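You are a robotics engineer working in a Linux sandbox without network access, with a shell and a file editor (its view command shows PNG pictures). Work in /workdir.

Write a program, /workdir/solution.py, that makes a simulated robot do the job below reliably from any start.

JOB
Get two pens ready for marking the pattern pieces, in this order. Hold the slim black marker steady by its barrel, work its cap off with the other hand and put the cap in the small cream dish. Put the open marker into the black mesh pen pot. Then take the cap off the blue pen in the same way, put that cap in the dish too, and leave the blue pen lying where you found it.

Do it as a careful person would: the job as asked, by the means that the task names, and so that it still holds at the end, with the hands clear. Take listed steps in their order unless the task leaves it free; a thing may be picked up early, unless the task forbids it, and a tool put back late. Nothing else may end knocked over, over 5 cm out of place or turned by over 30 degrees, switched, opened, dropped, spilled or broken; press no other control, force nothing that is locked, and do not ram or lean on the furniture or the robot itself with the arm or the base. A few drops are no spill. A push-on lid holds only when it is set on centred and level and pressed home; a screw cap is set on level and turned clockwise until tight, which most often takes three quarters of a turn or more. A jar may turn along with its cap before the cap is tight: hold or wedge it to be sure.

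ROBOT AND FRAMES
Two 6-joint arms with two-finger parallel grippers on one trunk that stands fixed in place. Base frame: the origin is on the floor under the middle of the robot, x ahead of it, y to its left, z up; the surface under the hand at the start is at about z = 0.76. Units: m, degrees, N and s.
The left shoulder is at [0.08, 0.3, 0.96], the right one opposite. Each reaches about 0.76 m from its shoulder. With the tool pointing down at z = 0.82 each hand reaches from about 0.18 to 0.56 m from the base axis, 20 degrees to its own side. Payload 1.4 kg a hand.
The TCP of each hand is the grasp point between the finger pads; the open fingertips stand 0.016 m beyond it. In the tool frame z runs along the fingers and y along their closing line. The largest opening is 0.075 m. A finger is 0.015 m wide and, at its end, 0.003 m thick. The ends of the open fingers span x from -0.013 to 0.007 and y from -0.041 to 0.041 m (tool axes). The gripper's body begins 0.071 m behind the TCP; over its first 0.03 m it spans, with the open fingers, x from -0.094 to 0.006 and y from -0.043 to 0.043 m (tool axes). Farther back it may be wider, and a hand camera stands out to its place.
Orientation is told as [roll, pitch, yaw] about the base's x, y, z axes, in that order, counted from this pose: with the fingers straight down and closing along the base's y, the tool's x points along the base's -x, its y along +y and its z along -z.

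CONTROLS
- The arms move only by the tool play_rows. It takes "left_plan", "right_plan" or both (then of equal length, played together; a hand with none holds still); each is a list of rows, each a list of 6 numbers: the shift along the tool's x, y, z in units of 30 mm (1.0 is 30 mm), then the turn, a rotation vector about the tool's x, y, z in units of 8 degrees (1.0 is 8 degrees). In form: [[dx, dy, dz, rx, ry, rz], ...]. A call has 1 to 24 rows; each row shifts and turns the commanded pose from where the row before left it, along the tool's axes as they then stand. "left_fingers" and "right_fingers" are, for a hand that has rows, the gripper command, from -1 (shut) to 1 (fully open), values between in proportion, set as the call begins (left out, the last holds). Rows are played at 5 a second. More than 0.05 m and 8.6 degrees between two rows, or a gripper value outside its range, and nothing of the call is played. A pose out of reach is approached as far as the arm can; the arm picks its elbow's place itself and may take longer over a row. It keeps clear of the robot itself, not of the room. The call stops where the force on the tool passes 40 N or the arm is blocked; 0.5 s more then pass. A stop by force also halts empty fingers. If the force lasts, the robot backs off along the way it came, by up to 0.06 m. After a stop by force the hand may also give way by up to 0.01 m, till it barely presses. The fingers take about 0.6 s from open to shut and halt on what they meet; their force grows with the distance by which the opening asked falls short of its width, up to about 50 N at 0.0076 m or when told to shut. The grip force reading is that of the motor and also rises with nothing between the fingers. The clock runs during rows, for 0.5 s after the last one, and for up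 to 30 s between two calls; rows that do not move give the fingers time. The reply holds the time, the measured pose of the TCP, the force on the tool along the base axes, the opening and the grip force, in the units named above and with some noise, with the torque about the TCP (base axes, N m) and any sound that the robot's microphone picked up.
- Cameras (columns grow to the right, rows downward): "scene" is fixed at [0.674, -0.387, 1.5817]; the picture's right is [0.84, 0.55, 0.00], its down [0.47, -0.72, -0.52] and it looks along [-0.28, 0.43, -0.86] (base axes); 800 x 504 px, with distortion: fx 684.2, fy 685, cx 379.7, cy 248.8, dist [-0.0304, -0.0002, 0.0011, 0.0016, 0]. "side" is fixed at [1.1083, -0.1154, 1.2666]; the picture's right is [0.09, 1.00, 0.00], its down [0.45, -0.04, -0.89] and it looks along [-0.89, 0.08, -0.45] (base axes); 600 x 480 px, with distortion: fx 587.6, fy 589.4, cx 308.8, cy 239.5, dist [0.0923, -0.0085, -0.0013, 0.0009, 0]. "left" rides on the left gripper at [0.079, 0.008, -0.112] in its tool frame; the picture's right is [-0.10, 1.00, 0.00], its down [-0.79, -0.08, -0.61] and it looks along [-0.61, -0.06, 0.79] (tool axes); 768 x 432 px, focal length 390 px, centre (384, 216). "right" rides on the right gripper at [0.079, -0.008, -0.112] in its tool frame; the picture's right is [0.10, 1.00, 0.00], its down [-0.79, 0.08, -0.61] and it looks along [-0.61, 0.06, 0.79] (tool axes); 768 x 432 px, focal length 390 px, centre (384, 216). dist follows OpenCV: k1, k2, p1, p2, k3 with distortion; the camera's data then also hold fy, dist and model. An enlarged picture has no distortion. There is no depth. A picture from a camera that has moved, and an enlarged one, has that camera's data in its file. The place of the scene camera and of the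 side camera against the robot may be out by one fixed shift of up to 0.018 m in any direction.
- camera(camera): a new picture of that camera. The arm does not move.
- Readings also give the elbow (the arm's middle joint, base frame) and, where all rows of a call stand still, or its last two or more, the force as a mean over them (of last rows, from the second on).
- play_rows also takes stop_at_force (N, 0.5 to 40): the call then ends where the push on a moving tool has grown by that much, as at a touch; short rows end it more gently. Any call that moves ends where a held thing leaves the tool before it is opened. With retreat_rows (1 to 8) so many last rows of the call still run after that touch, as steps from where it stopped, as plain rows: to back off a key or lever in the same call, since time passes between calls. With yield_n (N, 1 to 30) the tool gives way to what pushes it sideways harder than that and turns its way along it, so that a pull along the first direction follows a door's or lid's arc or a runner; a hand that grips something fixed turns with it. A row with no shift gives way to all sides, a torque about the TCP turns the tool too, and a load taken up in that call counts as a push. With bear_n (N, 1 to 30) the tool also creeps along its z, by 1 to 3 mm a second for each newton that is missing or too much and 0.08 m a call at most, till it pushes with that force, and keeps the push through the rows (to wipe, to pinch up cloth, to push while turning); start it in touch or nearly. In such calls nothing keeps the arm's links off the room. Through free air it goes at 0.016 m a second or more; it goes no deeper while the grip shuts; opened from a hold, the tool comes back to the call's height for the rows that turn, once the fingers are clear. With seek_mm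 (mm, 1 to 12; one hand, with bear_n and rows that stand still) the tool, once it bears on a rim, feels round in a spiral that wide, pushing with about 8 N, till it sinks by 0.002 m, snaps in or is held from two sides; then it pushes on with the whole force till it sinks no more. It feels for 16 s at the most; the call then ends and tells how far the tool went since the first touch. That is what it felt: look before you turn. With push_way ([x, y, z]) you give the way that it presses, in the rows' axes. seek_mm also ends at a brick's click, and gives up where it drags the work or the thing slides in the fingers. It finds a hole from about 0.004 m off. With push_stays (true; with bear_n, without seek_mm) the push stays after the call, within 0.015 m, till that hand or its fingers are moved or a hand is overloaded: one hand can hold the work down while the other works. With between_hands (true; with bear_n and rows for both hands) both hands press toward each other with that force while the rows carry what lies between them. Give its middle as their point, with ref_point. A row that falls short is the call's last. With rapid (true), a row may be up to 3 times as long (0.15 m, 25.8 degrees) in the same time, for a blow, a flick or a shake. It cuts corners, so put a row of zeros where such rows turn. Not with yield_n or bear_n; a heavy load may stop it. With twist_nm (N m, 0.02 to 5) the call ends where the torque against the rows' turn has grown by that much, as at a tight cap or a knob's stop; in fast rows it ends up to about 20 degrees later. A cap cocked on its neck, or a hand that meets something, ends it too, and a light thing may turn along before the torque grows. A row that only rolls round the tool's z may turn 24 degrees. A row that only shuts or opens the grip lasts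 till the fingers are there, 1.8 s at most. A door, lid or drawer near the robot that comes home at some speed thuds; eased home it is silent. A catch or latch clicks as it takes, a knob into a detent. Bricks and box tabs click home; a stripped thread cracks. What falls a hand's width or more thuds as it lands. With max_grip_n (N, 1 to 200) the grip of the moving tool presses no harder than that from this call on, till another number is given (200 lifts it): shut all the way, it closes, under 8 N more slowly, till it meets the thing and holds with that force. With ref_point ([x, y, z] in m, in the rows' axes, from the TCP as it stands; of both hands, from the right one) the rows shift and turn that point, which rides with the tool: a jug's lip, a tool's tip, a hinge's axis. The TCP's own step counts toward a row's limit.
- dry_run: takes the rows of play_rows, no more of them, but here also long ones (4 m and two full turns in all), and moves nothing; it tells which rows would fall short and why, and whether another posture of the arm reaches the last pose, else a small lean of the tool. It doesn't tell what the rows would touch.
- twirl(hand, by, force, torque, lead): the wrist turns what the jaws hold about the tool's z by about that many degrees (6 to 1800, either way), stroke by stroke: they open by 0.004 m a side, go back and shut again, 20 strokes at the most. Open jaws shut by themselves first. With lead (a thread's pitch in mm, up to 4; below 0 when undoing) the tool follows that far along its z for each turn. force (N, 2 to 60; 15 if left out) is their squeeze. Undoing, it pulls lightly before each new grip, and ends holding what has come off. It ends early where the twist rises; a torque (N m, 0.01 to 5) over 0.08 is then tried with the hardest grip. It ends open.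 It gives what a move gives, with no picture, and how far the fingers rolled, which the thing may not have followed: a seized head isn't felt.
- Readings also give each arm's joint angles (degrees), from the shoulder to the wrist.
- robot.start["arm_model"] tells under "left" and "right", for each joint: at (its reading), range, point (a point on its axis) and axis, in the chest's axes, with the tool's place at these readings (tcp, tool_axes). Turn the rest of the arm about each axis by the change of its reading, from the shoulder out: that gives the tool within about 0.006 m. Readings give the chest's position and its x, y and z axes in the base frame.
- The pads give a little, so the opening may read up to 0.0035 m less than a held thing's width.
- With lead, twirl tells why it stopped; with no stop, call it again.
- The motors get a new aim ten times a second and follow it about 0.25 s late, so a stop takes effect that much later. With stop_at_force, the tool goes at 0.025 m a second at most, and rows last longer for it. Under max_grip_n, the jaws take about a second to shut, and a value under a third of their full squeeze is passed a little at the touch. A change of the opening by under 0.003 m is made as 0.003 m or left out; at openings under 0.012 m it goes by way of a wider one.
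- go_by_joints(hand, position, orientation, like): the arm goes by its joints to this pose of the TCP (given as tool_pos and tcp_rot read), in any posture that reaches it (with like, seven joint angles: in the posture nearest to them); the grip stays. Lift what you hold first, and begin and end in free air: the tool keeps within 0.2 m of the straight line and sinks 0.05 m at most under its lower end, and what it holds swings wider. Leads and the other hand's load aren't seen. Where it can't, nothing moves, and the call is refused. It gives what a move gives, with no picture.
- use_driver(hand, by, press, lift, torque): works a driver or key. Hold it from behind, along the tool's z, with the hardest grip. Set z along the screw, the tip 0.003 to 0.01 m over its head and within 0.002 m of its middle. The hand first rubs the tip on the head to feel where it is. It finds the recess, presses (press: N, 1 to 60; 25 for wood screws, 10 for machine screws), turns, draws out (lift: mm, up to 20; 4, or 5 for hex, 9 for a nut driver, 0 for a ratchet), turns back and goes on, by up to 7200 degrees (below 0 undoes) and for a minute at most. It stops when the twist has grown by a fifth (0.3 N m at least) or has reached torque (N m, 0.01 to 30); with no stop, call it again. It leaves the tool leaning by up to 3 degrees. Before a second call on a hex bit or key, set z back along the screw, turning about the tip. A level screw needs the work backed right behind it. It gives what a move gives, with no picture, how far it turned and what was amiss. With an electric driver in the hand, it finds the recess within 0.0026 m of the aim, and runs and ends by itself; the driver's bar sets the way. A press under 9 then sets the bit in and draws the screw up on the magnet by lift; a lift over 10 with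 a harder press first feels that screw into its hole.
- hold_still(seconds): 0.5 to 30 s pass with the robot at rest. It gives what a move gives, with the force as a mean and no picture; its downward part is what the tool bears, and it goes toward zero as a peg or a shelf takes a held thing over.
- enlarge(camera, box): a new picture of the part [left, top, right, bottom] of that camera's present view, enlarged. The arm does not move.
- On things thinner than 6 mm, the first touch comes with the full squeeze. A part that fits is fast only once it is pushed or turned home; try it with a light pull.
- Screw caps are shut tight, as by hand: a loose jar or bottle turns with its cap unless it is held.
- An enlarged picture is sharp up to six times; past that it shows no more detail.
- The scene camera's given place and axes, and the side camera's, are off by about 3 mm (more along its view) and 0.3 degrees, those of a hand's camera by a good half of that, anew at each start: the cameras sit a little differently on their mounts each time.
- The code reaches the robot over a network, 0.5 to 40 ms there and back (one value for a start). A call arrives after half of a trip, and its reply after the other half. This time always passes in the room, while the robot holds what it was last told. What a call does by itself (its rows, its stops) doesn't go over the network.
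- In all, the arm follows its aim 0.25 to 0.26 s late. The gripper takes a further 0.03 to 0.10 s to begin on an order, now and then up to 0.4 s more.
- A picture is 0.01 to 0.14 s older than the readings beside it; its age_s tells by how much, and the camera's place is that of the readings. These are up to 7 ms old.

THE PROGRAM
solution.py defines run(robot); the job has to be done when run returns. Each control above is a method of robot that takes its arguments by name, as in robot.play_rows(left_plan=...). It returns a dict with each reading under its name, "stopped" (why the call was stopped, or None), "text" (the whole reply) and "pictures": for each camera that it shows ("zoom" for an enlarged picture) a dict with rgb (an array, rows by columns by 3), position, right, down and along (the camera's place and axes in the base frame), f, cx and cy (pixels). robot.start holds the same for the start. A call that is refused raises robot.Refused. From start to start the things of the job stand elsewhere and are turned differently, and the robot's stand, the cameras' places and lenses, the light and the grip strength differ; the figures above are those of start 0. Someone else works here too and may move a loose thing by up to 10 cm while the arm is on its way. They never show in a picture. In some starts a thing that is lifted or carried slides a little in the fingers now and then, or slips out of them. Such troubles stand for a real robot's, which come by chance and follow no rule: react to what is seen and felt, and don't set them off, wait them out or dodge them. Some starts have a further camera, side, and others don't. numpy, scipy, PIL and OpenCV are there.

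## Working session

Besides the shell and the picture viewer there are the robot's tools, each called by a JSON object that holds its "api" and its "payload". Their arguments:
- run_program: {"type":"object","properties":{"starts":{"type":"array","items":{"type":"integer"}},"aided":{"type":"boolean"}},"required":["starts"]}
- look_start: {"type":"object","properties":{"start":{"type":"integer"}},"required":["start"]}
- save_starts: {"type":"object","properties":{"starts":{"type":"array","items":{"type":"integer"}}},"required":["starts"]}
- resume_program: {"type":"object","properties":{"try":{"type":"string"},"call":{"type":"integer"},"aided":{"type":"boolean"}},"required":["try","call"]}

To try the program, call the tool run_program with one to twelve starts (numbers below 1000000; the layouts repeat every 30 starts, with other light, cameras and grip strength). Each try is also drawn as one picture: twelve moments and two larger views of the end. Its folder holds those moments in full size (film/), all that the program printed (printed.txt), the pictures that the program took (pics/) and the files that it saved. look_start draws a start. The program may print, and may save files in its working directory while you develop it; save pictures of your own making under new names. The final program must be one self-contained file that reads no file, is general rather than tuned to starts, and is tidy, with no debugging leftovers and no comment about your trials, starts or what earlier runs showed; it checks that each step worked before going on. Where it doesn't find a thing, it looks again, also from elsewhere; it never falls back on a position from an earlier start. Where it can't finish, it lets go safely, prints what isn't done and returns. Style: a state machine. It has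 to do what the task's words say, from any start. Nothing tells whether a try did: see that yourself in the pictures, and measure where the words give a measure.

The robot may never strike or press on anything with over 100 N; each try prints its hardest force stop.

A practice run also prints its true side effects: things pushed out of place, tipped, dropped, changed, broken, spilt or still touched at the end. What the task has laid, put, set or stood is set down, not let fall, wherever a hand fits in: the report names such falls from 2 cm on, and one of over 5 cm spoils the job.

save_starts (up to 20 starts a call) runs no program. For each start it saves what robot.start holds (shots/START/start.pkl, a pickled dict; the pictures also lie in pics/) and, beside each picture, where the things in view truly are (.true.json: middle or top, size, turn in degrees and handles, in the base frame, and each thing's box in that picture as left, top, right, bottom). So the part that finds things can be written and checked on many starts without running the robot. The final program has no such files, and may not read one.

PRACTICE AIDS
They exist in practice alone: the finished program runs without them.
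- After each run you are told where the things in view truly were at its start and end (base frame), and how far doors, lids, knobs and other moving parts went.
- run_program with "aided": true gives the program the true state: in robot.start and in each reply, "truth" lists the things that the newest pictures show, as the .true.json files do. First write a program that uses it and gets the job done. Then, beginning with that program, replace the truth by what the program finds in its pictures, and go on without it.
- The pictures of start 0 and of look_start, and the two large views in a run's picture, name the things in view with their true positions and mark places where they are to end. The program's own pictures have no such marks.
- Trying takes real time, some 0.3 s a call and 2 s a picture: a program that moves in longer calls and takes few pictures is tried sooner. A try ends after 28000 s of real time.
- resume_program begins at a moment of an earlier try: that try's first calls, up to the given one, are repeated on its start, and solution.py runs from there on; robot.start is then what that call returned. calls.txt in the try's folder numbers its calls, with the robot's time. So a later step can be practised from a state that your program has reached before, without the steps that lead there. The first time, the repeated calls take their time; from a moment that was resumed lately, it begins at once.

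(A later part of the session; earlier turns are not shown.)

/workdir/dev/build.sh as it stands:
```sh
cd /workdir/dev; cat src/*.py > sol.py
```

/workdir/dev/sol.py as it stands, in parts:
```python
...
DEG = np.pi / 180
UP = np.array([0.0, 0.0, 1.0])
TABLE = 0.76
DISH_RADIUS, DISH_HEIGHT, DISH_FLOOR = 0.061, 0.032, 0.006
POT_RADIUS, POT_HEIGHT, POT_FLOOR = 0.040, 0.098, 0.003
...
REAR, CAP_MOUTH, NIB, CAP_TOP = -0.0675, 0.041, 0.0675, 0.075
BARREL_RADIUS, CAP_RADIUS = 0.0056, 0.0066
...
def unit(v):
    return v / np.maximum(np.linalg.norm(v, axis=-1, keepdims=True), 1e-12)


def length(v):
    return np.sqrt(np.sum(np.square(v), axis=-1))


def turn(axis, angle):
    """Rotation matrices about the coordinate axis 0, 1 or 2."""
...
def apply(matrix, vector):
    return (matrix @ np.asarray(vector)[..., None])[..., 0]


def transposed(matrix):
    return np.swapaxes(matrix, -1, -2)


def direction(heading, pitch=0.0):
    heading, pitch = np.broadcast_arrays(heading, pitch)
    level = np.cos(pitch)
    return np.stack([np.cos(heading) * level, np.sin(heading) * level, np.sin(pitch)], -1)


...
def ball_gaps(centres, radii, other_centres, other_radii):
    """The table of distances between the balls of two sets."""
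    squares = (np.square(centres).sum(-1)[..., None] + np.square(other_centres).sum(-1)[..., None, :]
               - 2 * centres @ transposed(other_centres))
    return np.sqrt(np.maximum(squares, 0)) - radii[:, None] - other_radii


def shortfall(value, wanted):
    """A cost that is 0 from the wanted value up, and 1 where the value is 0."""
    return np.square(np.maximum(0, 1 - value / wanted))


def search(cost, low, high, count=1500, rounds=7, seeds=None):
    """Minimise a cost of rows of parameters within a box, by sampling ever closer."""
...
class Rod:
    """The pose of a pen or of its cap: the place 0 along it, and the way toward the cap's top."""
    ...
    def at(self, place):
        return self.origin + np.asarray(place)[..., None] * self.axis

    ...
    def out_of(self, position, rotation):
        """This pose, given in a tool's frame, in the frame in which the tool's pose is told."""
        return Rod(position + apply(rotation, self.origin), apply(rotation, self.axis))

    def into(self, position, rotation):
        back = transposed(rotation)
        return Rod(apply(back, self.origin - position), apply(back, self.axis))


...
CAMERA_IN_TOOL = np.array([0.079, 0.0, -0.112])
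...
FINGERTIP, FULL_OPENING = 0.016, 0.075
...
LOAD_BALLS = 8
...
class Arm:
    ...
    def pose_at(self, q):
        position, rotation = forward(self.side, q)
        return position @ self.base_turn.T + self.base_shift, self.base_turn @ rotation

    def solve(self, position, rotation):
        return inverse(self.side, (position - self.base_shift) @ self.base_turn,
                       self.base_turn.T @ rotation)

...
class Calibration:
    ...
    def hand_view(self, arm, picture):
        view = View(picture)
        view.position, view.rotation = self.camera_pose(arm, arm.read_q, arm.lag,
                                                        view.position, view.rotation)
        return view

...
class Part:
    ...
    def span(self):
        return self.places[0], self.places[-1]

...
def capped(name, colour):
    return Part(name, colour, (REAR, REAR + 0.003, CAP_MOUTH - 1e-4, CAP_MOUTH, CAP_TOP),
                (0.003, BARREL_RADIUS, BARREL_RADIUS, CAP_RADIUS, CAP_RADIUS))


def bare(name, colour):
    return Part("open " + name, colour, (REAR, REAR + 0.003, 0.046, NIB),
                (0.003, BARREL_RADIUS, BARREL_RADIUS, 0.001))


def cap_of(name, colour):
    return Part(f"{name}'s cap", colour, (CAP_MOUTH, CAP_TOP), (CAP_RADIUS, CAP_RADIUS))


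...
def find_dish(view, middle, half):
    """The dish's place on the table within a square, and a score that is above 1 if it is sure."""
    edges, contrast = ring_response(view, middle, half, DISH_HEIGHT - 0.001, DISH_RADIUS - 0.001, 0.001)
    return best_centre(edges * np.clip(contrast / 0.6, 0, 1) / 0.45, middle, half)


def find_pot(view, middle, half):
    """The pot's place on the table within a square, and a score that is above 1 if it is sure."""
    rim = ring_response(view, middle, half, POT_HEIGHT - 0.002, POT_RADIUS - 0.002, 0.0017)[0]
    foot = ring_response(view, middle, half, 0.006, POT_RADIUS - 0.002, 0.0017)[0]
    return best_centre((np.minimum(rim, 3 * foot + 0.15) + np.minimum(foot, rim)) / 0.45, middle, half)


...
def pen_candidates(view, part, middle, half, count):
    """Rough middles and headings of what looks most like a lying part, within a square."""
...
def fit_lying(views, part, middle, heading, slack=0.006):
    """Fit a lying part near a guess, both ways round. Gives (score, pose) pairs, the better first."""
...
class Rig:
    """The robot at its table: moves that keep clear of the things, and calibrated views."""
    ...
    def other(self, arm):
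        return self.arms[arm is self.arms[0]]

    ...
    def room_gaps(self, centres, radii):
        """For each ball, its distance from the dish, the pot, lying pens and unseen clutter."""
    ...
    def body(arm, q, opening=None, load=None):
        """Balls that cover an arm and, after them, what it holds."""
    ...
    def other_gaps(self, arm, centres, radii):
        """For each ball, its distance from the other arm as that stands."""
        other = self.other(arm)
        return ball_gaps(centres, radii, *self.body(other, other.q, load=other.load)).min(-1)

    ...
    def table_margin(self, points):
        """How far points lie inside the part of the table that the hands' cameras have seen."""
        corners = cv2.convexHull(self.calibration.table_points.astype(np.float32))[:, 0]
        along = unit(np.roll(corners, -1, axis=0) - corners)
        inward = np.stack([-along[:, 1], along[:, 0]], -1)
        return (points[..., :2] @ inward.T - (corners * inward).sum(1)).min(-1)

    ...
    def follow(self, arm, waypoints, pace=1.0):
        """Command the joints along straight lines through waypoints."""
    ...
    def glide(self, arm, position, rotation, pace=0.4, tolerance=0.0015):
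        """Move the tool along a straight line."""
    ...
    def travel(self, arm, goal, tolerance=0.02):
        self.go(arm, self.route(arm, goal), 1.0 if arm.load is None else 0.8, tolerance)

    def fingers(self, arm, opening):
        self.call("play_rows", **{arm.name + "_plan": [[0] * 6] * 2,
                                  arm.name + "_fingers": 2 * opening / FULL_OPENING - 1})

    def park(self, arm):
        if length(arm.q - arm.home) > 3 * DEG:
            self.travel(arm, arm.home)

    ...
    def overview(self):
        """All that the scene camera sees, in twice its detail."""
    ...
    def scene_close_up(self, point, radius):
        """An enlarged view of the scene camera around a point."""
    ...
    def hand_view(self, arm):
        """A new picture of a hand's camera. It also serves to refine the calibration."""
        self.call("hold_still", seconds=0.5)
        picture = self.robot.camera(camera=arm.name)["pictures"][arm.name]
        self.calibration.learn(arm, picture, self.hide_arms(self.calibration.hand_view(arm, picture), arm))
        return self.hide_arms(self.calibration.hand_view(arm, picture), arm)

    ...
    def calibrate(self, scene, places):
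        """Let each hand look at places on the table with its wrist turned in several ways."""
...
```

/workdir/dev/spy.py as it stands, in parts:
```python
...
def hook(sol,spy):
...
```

```bash
cd /workdir/dev/src; sed -i 's/DISH_RADIUS - 0.001, 0.001)/DISH_RADIUS - 0.001, 0.0017)/' e_find.py; cat > g_plan.py <<'E'


# ---------------------------------------------------------------------------- planning

APPROACH_OPENING, RELEASE_OPENING = 0.034, 0.022
STANDOFF, PULL = 0.05, 0.07
CAP_GRIP, REAR_GRIP, FRONT_GRIP = 0.060, -0.048, 0.022
FEASIBLE = 25


@dataclass
class Load:
    """What a hand holds: the part, its pose in the tool's frame, and the place that is pinched."""
    part: Part
    rod: Rod
    place: float


def pinch(place, slant, depth):
    """A rod in the tool's frame that is pinched at a place, so deep behind the fingertips, with
    its axis turned by `slant` from the tool's x toward its z."""
    axis = turn(1, -np.asarray(slant))[..., 0]
    point = np.array([0.002 - 0.4 * depth, 0, FINGERTIP - depth])
    return Rod(point - np.asarray(place)[..., None] * axis, axis)


def tool_pose(rod, held, roll):
    """The tool pose that puts a held rod at a pose. At roll 0 the fingers come from above."""
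    def frame(axis, side):
        side = unit(side - (side * axis).sum(-1, keepdims=True) * axis)
        return np.stack([axis, side, np.cross(axis, side)], -1)

    in_tool = frame(held.axis, np.where(held.axis[..., :1] < 0, -1, 1) * np.array([0.0, 1, 0]))
    rotation = frame(rod.axis, np.cross(rod.axis, UP)) @ turn(0, roll) @ transposed(in_tool)
    return rod.origin - apply(rotation, held.origin), rotation


def backed_off(pose, distance):
    return pose[0] - distance * pose[1][..., 2], pose[1]


def raised(pose, height):
    return pose[0] + np.asarray(height)[..., None] * UP, pose[1]


def fingertip_height(pose, opening):
    corners = np.array([[x, side * (opening / 2 + 0.002), FINGERTIP]
                        for x in (-0.005, 0.005) for side in (-1, 1)])
    return pose[0][..., 2] + (pose[1][..., 2, :] @ corners.T).min(-1)


def lowered_onto(pose, load, level):
    """A pose shifted down until the load or a fingertip is at a level."""
    rod = load.rod.out_of(*pose)
    ends = np.minimum(*(rod.at(place)[..., 2] for place in load.part.span)) - load.part.radii[1]
    return raised(pose, level - np.minimum(ends, fingertip_height(pose, 2 * CAP_RADIUS)))


class Planner:
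    """Chooses poses that are well within reach and clear of everything. Each plan comes with
    its cost first; one that costs more than FEASIBLE must not be carried out."""

    def __init__(self, rig):
        self.rig = rig

    def strain(self, arm, pose, opening, load=None, low=False, alone=True):
        """The cost of a pose, its joint angles and its balls. A low hand may touch down."""
        q, margin = arm.solve(*pose)
        centres, radii = self.rig.body(arm, q, opening, load)
        room, height = self.rig.room_gaps(centres, radii), centres[..., 2] - radii - TABLE
        if low:
            room[..., :8] += 0.008
            height[..., :8] += 0.03
        gap = np.minimum(room, height).min(-1)
        if alone:
            gap = np.minimum(gap, self.rig.other_gaps(arm, centres, radii).min(-1))
        cost = 30 * shortfall(margin, 4 * DEG) + 3 * shortfall(margin, 16 * DEG)
        cost += 80 * shortfall(gap, 0.012) + 3 * shortfall(gap, 0.02 if low else 0.035)
        return cost, q, (centres, radii)

    def pick(self, arm, rod, places):
        """How to pinch a lying part: (cost, tool pose, place). The first place is the best."""
        plans = []
        for flip in (1, -1):
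            def poses(rows):
                place, tilt, roll = rows.T
                pose = tool_pose(rod, pinch(place, (1 - flip) * np.pi / 2 - tilt, 0.006), roll)
                return raised(pose, TABLE - fingertip_height(pose, RELEASE_OPENING))

            def cost(rows):
                place, tilt, roll = rows.T
                pose = poses(rows)
                down, q, _ = self.strain(arm, pose, APPROACH_OPENING, low=True, alone=False)
                above = self.strain(arm, raised(pose, STANDOFF), APPROACH_OPENING, alone=False)[0]
                return (down + 0.5 * above + np.square((tilt - 15 * DEG) / (25 * DEG))
                        + np.square(roll / (8 * DEG)) + np.square((place - places[0]) / 0.02)
                        + 0.3 * q[..., 5] ** 2)

            best, least = search(cost, [min(places), -25 * DEG, -22 * DEG],
                                 [max(places), 50 * DEG, 22 * DEG], 400, 5)
            plans.append((least, poses(best), best[0]))
        return min(plans, key=lambda plan: plan[0])

    def meeting(self, holder, place, slants):
        """Where a held pen meets the other hand, which is to pinch it at a place with a slant
        from one of the given ranges: (cost, the holder's joints, the other hand's grip, its roll)."""
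        rig, load, taker = self.rig, holder.load, self.rig.other(holder)

        def layout(rows):
            x, y, z, heading, pitch, roll, taker_roll, slant = rows.T
            rod = Rod(np.stack([x, y, TABLE + z], -1), direction(heading, pitch))
            grip = pinch(place, slant, 0.009)
            return rod, tool_pose(rod, load.rod, roll), tool_pose(rod, grip, taker_roll), grip

        def full_cost(rows):
            rod, held, taken, _ = layout(rows)
            total, q, holder_balls = self.strain(holder, held, holder.opening, load, alone=False)
            total += 0.3 * np.square(q - holder.q).sum(-1)
            waiting = backed_off(taken, STANDOFF)
            for pose in (taken, waiting):
                strain, _, balls = self.strain(taker, pose, APPROACH_OPENING, alone=False)
                gaps = ball_gaps(*balls, *holder_balls)
                gaps[:, :12, -LOAD_BALLS:] = 1
                gap = gaps.min((1, 2))
                total += 0.6 * strain + 80 * shortfall(gap, 0.018) + 3 * shortfall(gap, 0.04)
            for arm, pose, way in ((holder, held, load.place - place), (taker, taken, place - load.place)):
                apart = pose[0] + (PULL if way > 0 else -0.02) * rod.axis, pose[1]
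                total += 0.6 * self.strain(arm, apart, holder.opening, alone=False)[0]
            sight = unit(rod.at(place) - waiting[0] - waiting[1] @ CAMERA_IN_TOOL)
            total += 3 * shortfall(np.abs((sight * held[1][..., 1]).sum(-1)), 0.65)
            total += 3 * shortfall(-sight[:, 2], 0.6)
            below = np.stack([rod.at(end) for end in (REAR, 0, CAP_TOP)], 1) * [1, 1, 0] + (TABLE + 0.03) * UP
            total += 5 * shortfall(rig.table_margin(below).min(-1), 0.08)
            total += 3 * shortfall(rig.room_gaps(below, 0).min(-1), 0.06)
            return total + 25 * rows[:, 2]

        def cost(rows):
            _, held, taken, _ = layout(rows)
            margin = np.minimum(holder.solve(*held)[1], taker.solve(*taken)[1])
            total = 1e4 - margin
            within = np.flatnonzero(margin > 0)[:1500]
            if len(within):
                total[within] = full_cost(rows[within])
            return total

        heading = np.arctan2(*load.rod.out_of(*holder.pose).axis[1::-1])
        best, least = min((search(cost, [0.25, -0.22, 0.035, heading - np.pi, -0.7, -1.4, -1.5, low],
                                  [0.62, 0.22, 0.17, heading + np.pi, 0.7, 1.4, 1.5, high], 2400, 12)
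                           for low, high in slants), key=lambda found: found[1])
        _, held, _, grip = layout(best)
        return least, holder.solve(*held)[0], grip, best[6]

    def lay(self, arm, middle, level, heading=None):
        """How to lay the load down with its middle over a point: (cost, tool pose)."""
        load = arm.load

        def poses(rows):
            swing, pitch, roll, x, y = rows.T
            axis = direction((heading or 0) + swing, pitch)
            rod = Rod(middle + np.stack([x, y, 0 * x], -1) - load.part.middle * axis, axis)
            return lowered_onto(tool_pose(rod, load.rod, roll), load, level)

        def cost(rows):
            swing, pitch, roll, x, y = rows.T
            pose = poses(rows)
            total, q, _ = self.strain(arm, pose, RELEASE_OPENING, low=True)
            total += 0.5 * self.strain(arm, raised(pose, STANDOFF), RELEASE_OPENING, low=True)[0]
            centres, radii = self.rig.body(arm, q, load=load)
            room = self.rig.room_gaps(centres[:, -LOAD_BALLS:], load.part.radii[1]).min(-1)
            total += 3 * shortfall(room, 0.006) + (x ** 2 + y ** 2) / 0.012 ** 2
            total += np.square(pitch * np.ptp(load.part.span) / 0.008) + np.square(roll / (18 * DEG))
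            if heading is None:
                return total + 0.2 * np.square(q - arm.q).sum(-1)
            return total + 8 * np.abs(np.sin(swing)) + 1.5 * np.abs(swing)

        limit = np.array([np.pi, 40 * DEG, 40 * DEG, 0.015, 0.015])
        level_seeds = np.linspace(-np.pi, np.pi, 37)[:, None] * np.eye(5)[0]
        best, least = search(cost, -limit, limit, 1200, 10, level_seeds)
        return least, poses(best)

    def stand_in_pot(self, arm, load):
        """How to stand a held pen in the pot, free end down: (cost, pose above, pose inside)."""
        way = 1 if load.place < 0 else -1
        foot = load.part.span[way > 0]

        def poses(rows):
            heading, lean, roll = rows.T
            axis = -way * direction(heading, np.pi / 2 - lean)
            above = self.rig.pot + (POT_HEIGHT + 0.025) * UP
            inside = self.rig.pot + POT_FLOOR * UP - 0.05 * np.tan(lean)[..., None] * direction(heading)
            return [tool_pose(Rod(point - foot * axis, axis), load.rod, roll) for point in (above, inside)]

        def cost(rows):
            above, inside = poses(rows)
            total, q, _ = self.strain(arm, inside, RELEASE_OPENING, low=True)
            total += self.strain(arm, above, RELEASE_OPENING)[0]
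            return total + np.square((rows[:, 1] - 12 * DEG) / (12 * DEG)) + 0.2 * np.square(q[:, 4:]).sum(-1)

        best, least = search(cost, [-np.pi, 2 * DEG, -np.pi], [np.pi, 26 * DEG, np.pi])
        return (least, *poses(best))
E
cat > h_job.py <<'E'


def run(robot):
    import time
    def P(*a): print(f'[{robot.n} {robot.t}s]',*a,file=robot.out,flush=True)
    np.set_printoptions(precision=4,suppress=True)
    rig=Rig(robot); plan=Planner(rig); L,R=rig.arms
    v=rig.overview(); mid=np.array([.53,0,TABLE])
    rig.dish=find_dish(v,mid,.33)[0]; rig.pot=find_pot(v,mid,.33)[0]
    def find(v,part,mid,half):
        return max((fit_lying([v],part,m,h)[0] for m,h in pen_candidates(v,part,mid,half,2)),key=lambda f:f[0])
    pens=[('pattern marker','black'),('blue fabric pen','blue'),('red fabric pen','red')]
    for n,c in pens: rig.lying[capped(n,c)]=find(v,capped(n,c),mid,.33)[1]
    a,b=[r.origin for r in rig.lying.values()][:2]
    rig.calibrate(v,[a,b,(a+b)/2])
    def truth(n,arm,tag):
        rig.scene_close_up(arm.pose[0],0.13)
        W=lambda t:L.base_turn@np.array(t['centre'])+L.base_shift*[1,1,0]
        for t in robot.truth:
            if t['name'] in (n,'pen cap') and length(W(t)-arm.pose[0])<.13: P(tag,t['name'],'in tool',(W(t)-arm.pose[0])@arm.pose[1],t['centre'],t['yaw'],t['tilt'])
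        if arm.load: P('  believed',arm.load.rod.origin,arm.load.rod.at(.058),'w',L.opening,R.opening)
    def refresh():
        v=rig.scene_close_up(rig.pot,.17); c,s=find_pot(v,rig.pot,.12); P('pot',c,s)
        if s>1.5: rig.pot=c
        v=rig.scene_close_up(rig.dish,.17); c,s=find_dish(v,rig.dish,.12); P('dish',c,s)
        if s>1: rig.dish=c
    for (n,c),arm,places,place2,slants in zip(pens,(L,R),((CAP_GRIP,CAP_GRIP+.002),(-0.03,-0.05)),(REAR_GRIP,CAP_GRIP),([(30*DEG,55*DEG)],[(-35*DEG,20*DEG),(145*DEG,200*DEG)])):
        part=capped(n,c); rod=rig.lying.pop(part); other=rig.other(arm)
        refresh()
        rig.fingers(arm,APPROACH_OPENING)
        for k in range(3):
            cost,pose,place=plan.pick(arm,rod,places); P('pick',cost,np.degrees(arm.solve(*pose)[0]))
            rig.travel(arm,arm.solve(*raised(pose,STANDOFF))[0],0.004)
            sc,new=find(rig.hand_view(arm),part,rod.origin,.12); P('seen',sc,new.origin-rod.origin,new.axis@rod.axis)
            if new.axis@rod.axis<0: new=Rod(new.at(.0075),-new.axis)
            d=length(new.origin-rod.origin); rod=new
            if d<.01: break
        cost,pose,place=plan.pick(arm,rod,places)
        rig.glide(arm,*raised(pose,0.014)); rig.fingers(arm,RELEASE_OPENING); rig.glide(arm,*raised(pose,-0.002),pace=.2); P('down',arm.pose[0]-pose[0])
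        rig.fingers(arm,0); P('shut',arm.opening,arm.pose[0]-pose[0])
        h=rod.into(*arm.pose); arm.load=Load(part,Rod(h.origin*[1,0,1],unit(h.axis*[1,0,1])),place)
        rig.glide(arm,*raised(pose,0.035),tolerance=.01); truth(n,arm,'lifted'); rig.hand_view(arm)
        refresh()
        t=time.process_time(); cost,q,grip,roll=plan.meeting(arm,place2,slants); P('meet',cost,np.degrees(q),np.degrees(roll),grip,time.process_time()-t)
        rig.travel(arm,q); truth(n,arm,'presented')
        rod=arm.load.rod.out_of(*arm.pose); pose=tool_pose(rod,grip,roll); P(rod,np.degrees(other.solve(*pose)[0]))
        rig.fingers(other,APPROACH_OPENING); rig.travel(other,other.solve(*backed_off(pose,STANDOFF))[0],0.004); rig.hand_view(other); truth(n,arm,'standoff')
        rod=arm.load.rod.out_of(*arm.pose); pose=tool_pose(rod,grip,roll)
        rig.glide(other,*pose); P('there',other.pose[0]-pose[0]); rig.hand_view(other); rig.fingers(other,0); other.load=Load(part,grip,place2); truth(n,other,'both')
        capper,holder=(arm,other) if place>0 else (other,arm)
        p0,h0=capper.pose,holder.pose; c0=capper.pose_at(capper.commanded_q)
        for k in range(1,8):
            rig.follow(capper,[capper.solve(c0[0]+.01*k*rod.axis,c0[1])[0]],.2); r=robot.log[-1][3]
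            P('pull',k,(capper.pose[0]-p0[0])@rod.axis,(holder.pose[0]-h0[0])@rod.axis,np.array(r[capper.name+'_wrist_force'])@rod.axis,np.array(r[holder.name+'_wrist_force'])@rod.axis,L.opening,R.opening,r.get('sound'))
        capper.load.part=cap_of(n,c); holder.load.part=bare(n,c); truth(n,capper,'pulled'); truth(n,holder,'pulled'); rig.hand_view(capper); rig.hand_view(holder)
        rig.glide(holder,holder.pose[0]+[0,holder.side*.12,.03],holder.pose[1],tolerance=.02)
        refresh()
        cost,pose=plan.lay(capper,rig.dish,TABLE+DISH_FLOOR); P('lay',cost,np.degrees(capper.solve(*pose)[0]))
        rig.travel(capper,capper.solve(*raised(pose,STANDOFF))[0]); rig.hand_view(capper); rig.glide(capper,*raised(pose,-.002)); P('down',capper.pose[0]-pose[0]); truth(n,capper,'in dish')
        rig.lying[capper.load.part]=capper.load.rod.out_of(*capper.pose)
        rig.fingers(capper,RELEASE_OPENING); capper.load=None; rig.glide(capper,*raised(pose,STANDOFF),tolerance=.02); truth(n,capper,'left in dish'); rig.hand_view(capper); rig.park(capper)
        refresh()
        if c=='black':
            cost,above,inside=plan.stand_in_pot(holder,holder.load); P('pot',cost,np.degrees(holder.solve(*inside)[0]))
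            rig.travel(holder,holder.solve(*above)[0],.004); truth(n,holder,'above pot'); rig.hand_view(holder); rig.glide(holder,*inside,tolerance=.003); P('down',holder.pose[0]-inside[0]); truth(n,holder,'in pot')
            rig.fingers(holder,APPROACH_OPENING); holder.load=None; rig.glide(holder,*raised(backed_off(inside,.03),.04),tolerance=.02); rig.pot_filled=True
        else:
            cost,pose=plan.lay(holder,new.origin,TABLE,np.arctan2(new.axis[1],new.axis[0])); P('lay',cost)
            rig.travel(holder,holder.solve(*raised(pose,.035))[0]); rig.hand_view(holder); rig.glide(holder,*raised(pose,-.001)); P('down',holder.pose[0]-pose[0]); truth(n,holder,'on table')
            rig.fingers(holder,RELEASE_OPENING); holder.load=None; rig.glide(holder,*raised(pose,STANDOFF),tolerance=.02)
        truth(n,holder,'left'); rig.hand_view(holder); rig.park(holder)
    rig.overview()
E
sh ../build.sh; cd /workdir; cat > dev/wrapper.py <<'E'
import sys; sys.path.insert(0,'/workdir/dev')
import sol, spy as S, numpy as np, pickle, traceback
def run(robot):
    spy=S.Spy(robot); spy.out=open('dbg.txt','w'); S.hook(sol,spy)
    try: sol.run(spy)
    except Exception: traceback.print_exc(file=spy.out)
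    pickle.dump(spy.log,open('log.pkl','wb')); spy.out.close()
E
cp dev/wrapper.py solution.py
```

```text
(no output)
```

{"api": "run_program", "payload": {"starts": [3], "aided": true}}

```text
start 3: the program ran to its end; ended at 239 s after 200 calls; force stops 0; side effects: none; picture: runs/006_start3/film.png
truly, at the start (base frame, m): pattern marker middle [0.587, 0.116, 0.766], turned -135.0 degrees; button dish middle [0.38, 0.037, 0.776], turned -142.0 degrees; pen pot middle [0.574, -0.03, 0.809], turned 159.0 degrees; blue fabric pen middle [0.512, -0.149, 0.766], turned -135.0 degrees; pen cap middle [0.551, -0.191, 0.766], turned -135.0 degrees; red fabric pen middle [0.586, -0.245, 0.766], turned -128.0 degrees; pen cap middle [0.544, 0.155, 0.766], turned -135.0 degrees; pen cap middle [0.629, -0.283, 0.766], turned -128.0 degrees; pocket welt piece middle [0.672, -0.205, 0.761], its own corners [[0.644, -0.106, 0.76], [0.573, -0.177, 0.76], [0.7, -0.304, 0.761], [0.771, -0.233, 0.76]], 100% lying open; spray button middle [0.247, -0.615, 0.877], slid to -0.0 (shut 0.0, open 0.005); steam slider middle [0.266, -0.623, 0.866], slid to 0.0 (shut 0.0, open 0.01); fill flap middle [0.283, -0.633, 0.857], turned to -0.0 degrees (shut 0.0, open 120.0); steam shot button middle [0.242, -0.63, 0.877], slid to -0.0 (shut 0.0, open 0.005); heat dial middle [0.205, -0.612, 0.836], turned to 0.0 degrees (shut 0.0, open 270.0); steam iron middle [0.212, -0.614, 0.829], turned 164.0 degrees; interfacing offcut middle [0.544, -0.634, 0.766], its own corners [[0.537, -0.597, 0.766], [0.483, -0.653, 0.767], [0.559, -0.661, 0.766], [0.619, -0.645, 0.766]], 100% lying open
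truly, at the end (base frame, m): pattern marker middle [0.572, -0.033, 0.819], turned -78.0 degrees; button dish middle [0.38, 0.037, 0.776], turned -142.0 degrees; pen pot middle [0.574, -0.03, 0.809], turned 159.0 degrees; blue fabric pen middle [0.511, -0.147, 0.765], turned -138.0 degrees; red fabric pen middle [0.573, -0.265, 0.766], turned -100.0 degrees; pen cap middle [0.629, -0.278, 0.766], turned -101.0 degrees; pen cap middle [0.383, 0.041, 0.773], turned -131.0 degrees; pen cap middle [0.37, 0.028, 0.779], turned 69.0 degrees; pocket welt piece middle [0.672, -0.205, 0.761], its own corners [[0.644, -0.106, 0.76], [0.573, -0.177, 0.76], [0.7, -0.304, 0.761], [0.771, -0.233, 0.76]], 100% lying open; spray button middle [0.247, -0.615, 0.877], slid to -0.0 (shut 0.0, open 0.005); steam slider middle [0.266, -0.623, 0.866], slid to 0.0 (shut 0.0, open 0.01); fill flap middle [0.283, -0.633, 0.857], turned to -0.0 degrees (shut 0.0, open 120.0); steam shot button middle [0.242, -0.63, 0.877], slid to -0.0 (shut 0.0, open 0.005); heat dial middle [0.205, -0.612, 0.836], turned to 0.0 degrees (shut 0.0, open 270.0); steam iron middle [0.212, -0.614, 0.829], turned 164.0 degrees; self clean button middle [0.115, -0.587, 0.894], slid to -0.0 (shut 0.0, open 0.002)
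truly, parts that move: spray button slides from 0 (shut) to 5 (open) mm: -0 at the start, -0 to -0 on the way, -0 at the end; steam slider slides from 0 (shut) to 10 (open) mm: 0 at the start, 0 to 0 on the way, 0 at the end; fill flap turns from 0 (shut) to 120 (open) degrees: -0 at the start, -0 to -0 on the way, -0 at the end; steam shot button slides from 0 (shut) to 5 (open) mm: -0 at the start, -0 to -0 on the way, -0 at the end; heat dial turns from 0 (shut) to 270 (open) degrees: 0 at the start, 0 to 0 on the way, 0 at the end; self clean button slides from 0 (shut) to 2 (open) mm: -0 at the start, -0 to -0 on the way, -0 at the end
```

```bash
cd /workdir; tail -n +9 runs/006_start*/dbg.txt
```

```text
[34 58.4s] pot [ 0.565 -0.031  0.76 ] 2.855477424781533
[35 58.4s] dish [0.37  0.036 0.76 ] 1.7976429093894417
[36 59.6s] pick 0.08322056912994882 [-15.7334  60.4974  59.5967  44.2063  -7.8721  26.5427]
  [39] learn left True change [0.1 0.1 0.3] 0.1 deg resid [0.1 0.  0.3] 0.08 0.6s
[39 62.8s] seen 1.0660931 [-0.0003 -0.0021  0.    ] 0.9999991223857557
[47 71.9s] down [ 0.0002 -0.0004 -0.001 ]
[48 73.0s] shut 0.0115 [-0.0003 -0.0006 -0.0009]
[50 74.7s] lifted pattern marker in tool [-0.0435 -0.0086  0.023 ] [0.587, 0.117, 0.8] -135.0 89
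[50 74.7s] lifted pen cap in tool [ 0.0117 -0.0097  0.0048] [0.544, 0.156, 0.801] -135.0 89
[50 74.7s]   believed [-0.0579  0.      0.0288] [-0.0028  0.      0.0106] w 0.0115 0.0302
  [52] learn left True change [ 0.7 -0.   1.3] 0.2 deg resid [ 0.1 -0.2  0.8] 0.11 0.8s
[53 75.8s] pot [ 0.565 -0.031  0.76 ] 2.760606284568148
[54 75.8s] dish [0.369 0.036 0.76 ] 1.8042412946897874
[54 75.8s] meet 1.7000405531856488 [-46.9841  55.359   61.4574  37.1563 -10.7902   1.3499] -30.814150940515553 Rod(origin=array([0.0374, 0.    , 0.0349]), axis=array([0.8133, 0.    , 0.5819])) 0.47720946999999825
[56 82.5s] presented pattern marker in tool [-0.0446 -0.008   0.0273] [0.439, -0.168, 0.832] -119.0 99
[56 82.5s] presented pen cap in tool [ 0.01   -0.0088  0.009 ] [0.403, -0.124, 0.823] -119.0 99
[56 82.5s]   believed [-0.0579  0.      0.0288] [-0.0028  0.      0.0106] w 0.0115 0.0302
[56 82.5s] Rod(origin=array([ 0.4304, -0.1708,  0.8356]), axis=array([-0.6283,  0.7606, -0.1635])) [-4.8864 48.9302 77.1058 54.9928 38.3433 33.8134]
  [60] learn right True change [-2.5 -0.5 -0. ] 0.5 deg resid [-1.5 -2.1 -1. ] 0.47 0.8s
[61 86.8s] standoff pattern marker in tool [-0.0446 -0.0075  0.0273] [0.439, -0.168, 0.831] -119.0 99
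[61 86.8s] standoff pen cap in tool [ 0.01   -0.0081  0.0092] [0.403, -0.124, 0.822] -119.0 99
[61 86.8s]   believed [-0.0579  0.      0.0288] [-0.0028  0.      0.0106] w 0.0115 0.0346
[62 89.3s] there [-0.0007  0.     -0.0012]
  [64] learn right True change [ 1.3  0.1 -0.5] 0.1 deg resid [ 2.  -0.4 -3.5] 0.48 0.8s
[66 92.2s] both pattern marker in tool [ 0.0501 -0.0047  0.0392] [0.44, -0.167, 0.831] -117.0 100
[66 92.2s] both pen cap in tool [ 0.0981 -0.0054  0.0722] [0.403, -0.123, 0.822] -119.0 99
[66 92.2s] both pen cap in tool [-0.0725  0.0172  0.0792] [0.551, -0.191, 0.766] -135.0 89
[66 92.2s]   believed [0.0374 0.     0.0349] [0.0846 0.     0.0687] w 0.0115 0.0094
[67 93.5s] pull 1 0.0007079726418437646 -0.00029634639978139577 1.2283798013803489 1.2497047553004508 0.0115 0.0094 None
[68 94.4s] pull 2 0.005188759629195225 0.005212126785830259 -12.423305484332433 2.182628586258739 0.0115 0.0094 None
[69 95.3s] pull 3 0.009536808256289112 0.008818565030609906 -8.60668336322736 3.0307020052184916 0.0115 0.0094 None
[70 96.2s] pull 4 0.013121923517154013 0.011509753422174704 -11.02659701396028 3.3385953839866795 0.0115 0.0094 None
[71 97.1s] pull 5 0.017252076978152613 0.014742589759287694 -10.775239491657077 4.448642174908628 0.0115 0.0094 None
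[72 98.0s] pull 6 0.021203974084541093 0.01817927045561499 -12.415366910738722 4.33158806485337 0.0115 0.0094 None
[73 99.0s] pull 7 0.025488605692125885 0.021101997964696306 -11.497727404067346 5.389055175778757 0.0115 0.0094 None
[74 99.0s] pulled pattern marker in tool [-0.0431 -0.0086  0.036 ] [0.424, -0.15, 0.837] -123.0 97
[74 99.0s] pulled pen cap in tool [ 0.0071 -0.0114  0.0086] [0.387, -0.107, 0.829] -106.0 99
[74 99.0s]   believed [-0.0579  0.      0.0288] [-0.0028  0.      0.0106] w 0.0115 0.0094
[75 99.0s] pulled pattern marker in tool [ 0.0506 -0.0056  0.04  ] [0.424, -0.15, 0.837] -123.0 97
[75 99.0s] pulled pen cap in tool [ 0.0967 -0.0059  0.0753] [0.387, -0.106, 0.829] -106.0 99
[75 99.0s] pulled pen cap in tool [-0.0971  0.0148  0.0649] [0.551, -0.191, 0.766] -135.0 89
[75 99.0s]   believed [0.0374 0.     0.0349] [0.0846 0.     0.0687] w 0.0115 0.0094
  [77] learn left True change [ 0.2 -1.5  0.4] 0.1 deg resid [-0.4  0.9  0.6] 0.60 0.9s
  [79] learn right True change [0.2 0.5 0.5] 0.3 deg resid [-0.2  0.5  0.7] 0.26 0.9s
[81 106.2s] pot [ 0.566 -0.031  0.76 ] 3.037202795644087
[82 106.2s] dish [0.37  0.036 0.76 ] 1.7512596852150086
[82 106.2s] lay 0.018461407750931035 [-38.021   38.1712 100.4379  23.2268  -1.4878   3.8984]
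  [85] learn left True change [-1.   0.7 -0.6] 0.1 deg resid [-1.4 -0.1  0. ] 0.17 1.1s
[90 116.6s] down [ 0.0012 -0.0003  0.0051]
[91 116.6s] in dish pen cap in tool [ 0.0131 -0.0063  0.008 ] [0.382, 0.04, 0.776] 157.0 80
[91 116.6s]   believed [-0.0579  0.      0.0288] [-0.0028  0.      0.0106] w 0.0115 0.0094
[94 119.6s] left in dish pen cap in tool [ 0.0258 -0.004   0.0553] [0.383, 0.041, 0.773] -131.0 90
  [96] learn left True change [-0.2  0.2  0. ] 0.1 deg resid [-0.4  0.2 -0.1] 0.12 0.8s
[98 124.0s] pot [ 0.565 -0.031  0.76 ] 2.931940481115357
[99 124.0s] dish [0.37  0.035 0.76 ] 1.8542171907254692
[99 124.0s] pot 3.318620607120741e-07 [ 26.4703  36.0366 107.3493 -29.7962   0.0511  -0.0223]
[102 132.6s] above pot pattern marker in tool [0.0396 0.0144 0.0299] [0.565, -0.031, 0.946] -21.0 163
[102 132.6s]   believed [0.0374 0.     0.0349] [0.0846 0.     0.0687] w 0.0216 0.0094
  [104] learn right False change [0. 0. 0.] 0.0 deg  0.2s
[105 137.1s] down [-0.0015  0.0008 -0.0005]
[106 137.1s] in pot pattern marker in tool [0.0396 0.0135 0.029 ] [0.574, -0.027, 0.829] -21.0 162
[106 137.1s]   believed [0.0374 0.     0.0349] [0.0846 0.     0.0687] w 0.0216 0.0094
[109 140.0s] left pattern marker in tool [0.0887 0.0104 0.0725] [0.572, -0.033, 0.819] -78.0 145
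  [111] learn right False change [0. 0. 0.] 0.0 deg  0.2s
[113 145.2s] pot [ 0.564 -0.031  0.76 ] 2.513877650791274
[114 145.2s] dish [0.37  0.035 0.76 ] 1.81681328215988
[115 146.5s] pick 0.5749753354189394 [ 20.0777  53.4619  72.6368  47.7648 -11.9302  67.6946]
  [118] learn right False change [0. 0. 0.] 0.0 deg  0.7s
[118 149.8s] seen 0.7136519 [-0.0024  0.0029  0.    ] 0.9999748550605059
[125 157.7s] down [0.0002 0.0013 0.0003]
[126 158.8s] shut 0.009 [-0.0039 -0.0023  0.0001]
[128 160.5s] lifted blue fabric pen in tool [-0.0198 -0.0068  0.0149] [0.51, -0.152, 0.799] -137.0 89
[128 160.5s] lifted pen cap in tool [-0.0765 -0.0059  0.0275] [0.549, -0.195, 0.8] -137.0 89
[128 160.5s]   believed [-0.0302  0.      0.0187] [-0.0867  0.      0.0318] w 0.0216 0.009
  [130] learn right False change [0. 0. 0.] 0.0 deg  0.6s
[131 161.6s] pot [ 0.564 -0.031  0.76 ] 2.479636513797611
[132 161.6s] dish [0.37  0.035 0.76 ] 1.8562798193579733
[132 161.6s] meet 2.7530623073275615 [38.667  59.9972 54.7247 25.9001  7.9799  0.1396] -52.32758071958775 Rod(origin=array([0.0554, 0.    , 0.0256]), axis=array([-0.9505,  0.    , -0.3107])) 1.644721937
[135 171.6s] presented blue fabric pen in tool [-0.0228  0.0159  0.0157] [0.533, 0.131, 0.837] -10.0 64
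[135 171.6s] presented pen cap in tool [-0.0793  0.0165  0.0284] [0.572, 0.165, 0.863] -10.0 64
[135 171.6s]   believed [-0.0302  0.      0.0187] [-0.0867  0.      0.0318] w 0.0216 0.009
[135 171.6s] Rod(origin=array([0.5216, 0.1287, 0.8376]), axis=array([0.6731, 0.5935, 0.4413])) [ -2.4563  45.7742  80.7299  16.5035 -34.4823 -33.7453]
  [139] learn left True change [0.3 0.4 1.3] 0.1 deg resid [-0.4 -0.1  1.3] 0.26 0.8s
[140 176.1s] standoff blue fabric pen in tool [-0.023   0.016   0.0153] [0.533, 0.131, 0.837] -10.0 64
[140 176.1s] standoff pen cap in tool [-0.0795  0.0166  0.0279] [0.572, 0.165, 0.863] -10.0 64
[140 176.1s]   believed [-0.0302  0.      0.0187] [-0.0867  0.      0.0318] w 0.0335 0.009
[143 179.8s] there [ 0.0012 -0.0007  0.0001]
  [145] learn left True change [0.1 0.4 0.3] 0.1 deg resid [-0.2  0.3  1.2] 0.11 0.7s
[147 182.7s] both blue fabric pen in tool [0.069  0.0057 0.0125] [0.533, 0.131, 0.837] -10.0 63
[147 182.7s] both pen cap in tool [ 0.0145  0.0053 -0.0052] [0.572, 0.164, 0.863] -10.0 63
[147 182.7s]   believed [0.0554 0.     0.0256] [0.0003 0.     0.0076] w 0.0119 0.009
[148 183.7s] pull 1 0.0010687509567045403 0.0006746418961256278 -8.777338328940452 1.1118049512510402 0.0119 0.009 None
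[149 184.6s] pull 2 0.004682757524965353 0.004596812787716389 -6.736718568166757 1.2426331083509392 0.0119 0.009 None
[150 185.5s] pull 3 0.009968347510982328 0.009010136506252748 -6.086601589393556 0.04238194415926555 0.0119 0.009 None
[151 186.4s] pull 4 0.015142942582139694 0.01367700525323201 -8.985514731285095 0.3015987542058067 0.0119 0.009 None
[152 187.3s] pull 5 0.021201338976890322 0.01872581866979382 -10.104847533962936 1.2322051161964804 0.0119 0.009 None
[153 188.3s] pull 6 0.026417737428551063 0.02312891970005725 -10.879254252198663 0.3526832096200916 0.0119 0.009 None
[154 189.2s] pull 7 0.03174931912384562 0.027933038587960486 -8.287488848360876 0.4456889726192415 0.0119 0.009 None
[155 189.2s] pulled blue fabric pen in tool [0.0709 0.0061 0.0174] [0.553, 0.145, 0.854] -15.0 65
[155 189.2s] pulled pen cap in tool [ 0.0168  0.0064 -0.0046] [0.594, 0.179, 0.878] -14.0 67
[155 189.2s]   believed [0.0554 0.     0.0256] [0.0003 0.     0.0076] w 0.0119 0.009
[156 189.2s] pulled blue fabric pen in tool [-0.0225  0.0166  0.017 ] [0.553, 0.145, 0.854] -15.0 65
[156 189.2s] pulled pen cap in tool [-0.0769  0.0158  0.0383] [0.594, 0.179, 0.878] -14.0 67
[156 189.2s]   believed [-0.0302  0.      0.0187] [-0.0867  0.      0.0318] w 0.0119 0.009
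  [158] learn left True change [-0.3  0.   0.2] 0.0 deg resid [-1.9 -0.1  0.9] 0.11 0.7s
  [160] learn right True change [-0.4 -0.1 -0.3] 0.1 deg resid [ 2.1  2.3 -2. ] 0.58 0.8s
[162 196.4s] pot [ 0.565 -0.031  0.76 ] 2.269117494185419
[163 196.4s] dish [0.37  0.036 0.76 ] 1.7882092378027306
[163 196.4s] lay 13.290495828426897 [-40.8055  41.3737  92.096   43.0254  15.0515 -89.2801]
  [166] learn left True change [-1.1  0.6  0.5] 0.1 deg resid [ 1.6  1.7 -4.5] 0.56 0.8s
[171 209.4s] down [-0.0002 -0.0007  0.0029]
[172 209.4s] in dish pen cap in tool [0.0088 0.0141 0.0073] [0.37, 0.024, 0.782] 84.0 53
[172 209.4s] in dish pen cap in tool [-0.0095  0.0162  0.0214] [0.383, 0.041, 0.773] -131.0 90
[172 209.4s]   believed [0.0554 0.     0.0256] [0.0003 0.     0.0076] w 0.0119 0.009
[175 212.5s] left in dish pen cap in tool [0.0207 0.0169 0.0549] [0.37, 0.028, 0.779] 69.0 67
[175 212.5s] left in dish pen cap in tool [0.0046 0.0161 0.0656] [0.383, 0.041, 0.773] -131.0 90
  [177] learn left True change [-0.2  0.2  0.2] 0.0 deg resid [ 0.1  0.3 -0.5] 0.25 0.8s
[179 218.7s] pot [ 0.565 -0.031  0.76 ] 2.2271228869937465
[180 218.7s] dish [0.37  0.035 0.76 ] 1.7967969472501606
[180 218.7s] lay 0.017137168163060105
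  [183] learn right True change [-0.  -0.1  0.6] 0.2 deg resid [ 4.2 -1.7 -3.1] 0.65 1.0s
[188 231.9s] down [-0.0003  0.0016  0.0026]
[189 231.9s] on table blue fabric pen in tool [-0.0192 -0.0076  0.0175] [0.512, -0.147, 0.767] -142.0 93
[189 231.9s]   believed [-0.0302  0.      0.0187] [-0.0867  0.      0.0318] w 0.022 0.009
[192 235.1s] left blue fabric pen in tool [-0.0066 -0.0063  0.0631] [0.511, -0.147, 0.765] -138.0 90
  [194] learn right True change [ 0.  -0.1  0.2] 0.0 deg resid [-0.9  0.5  3.1] 0.77 1.0s
```

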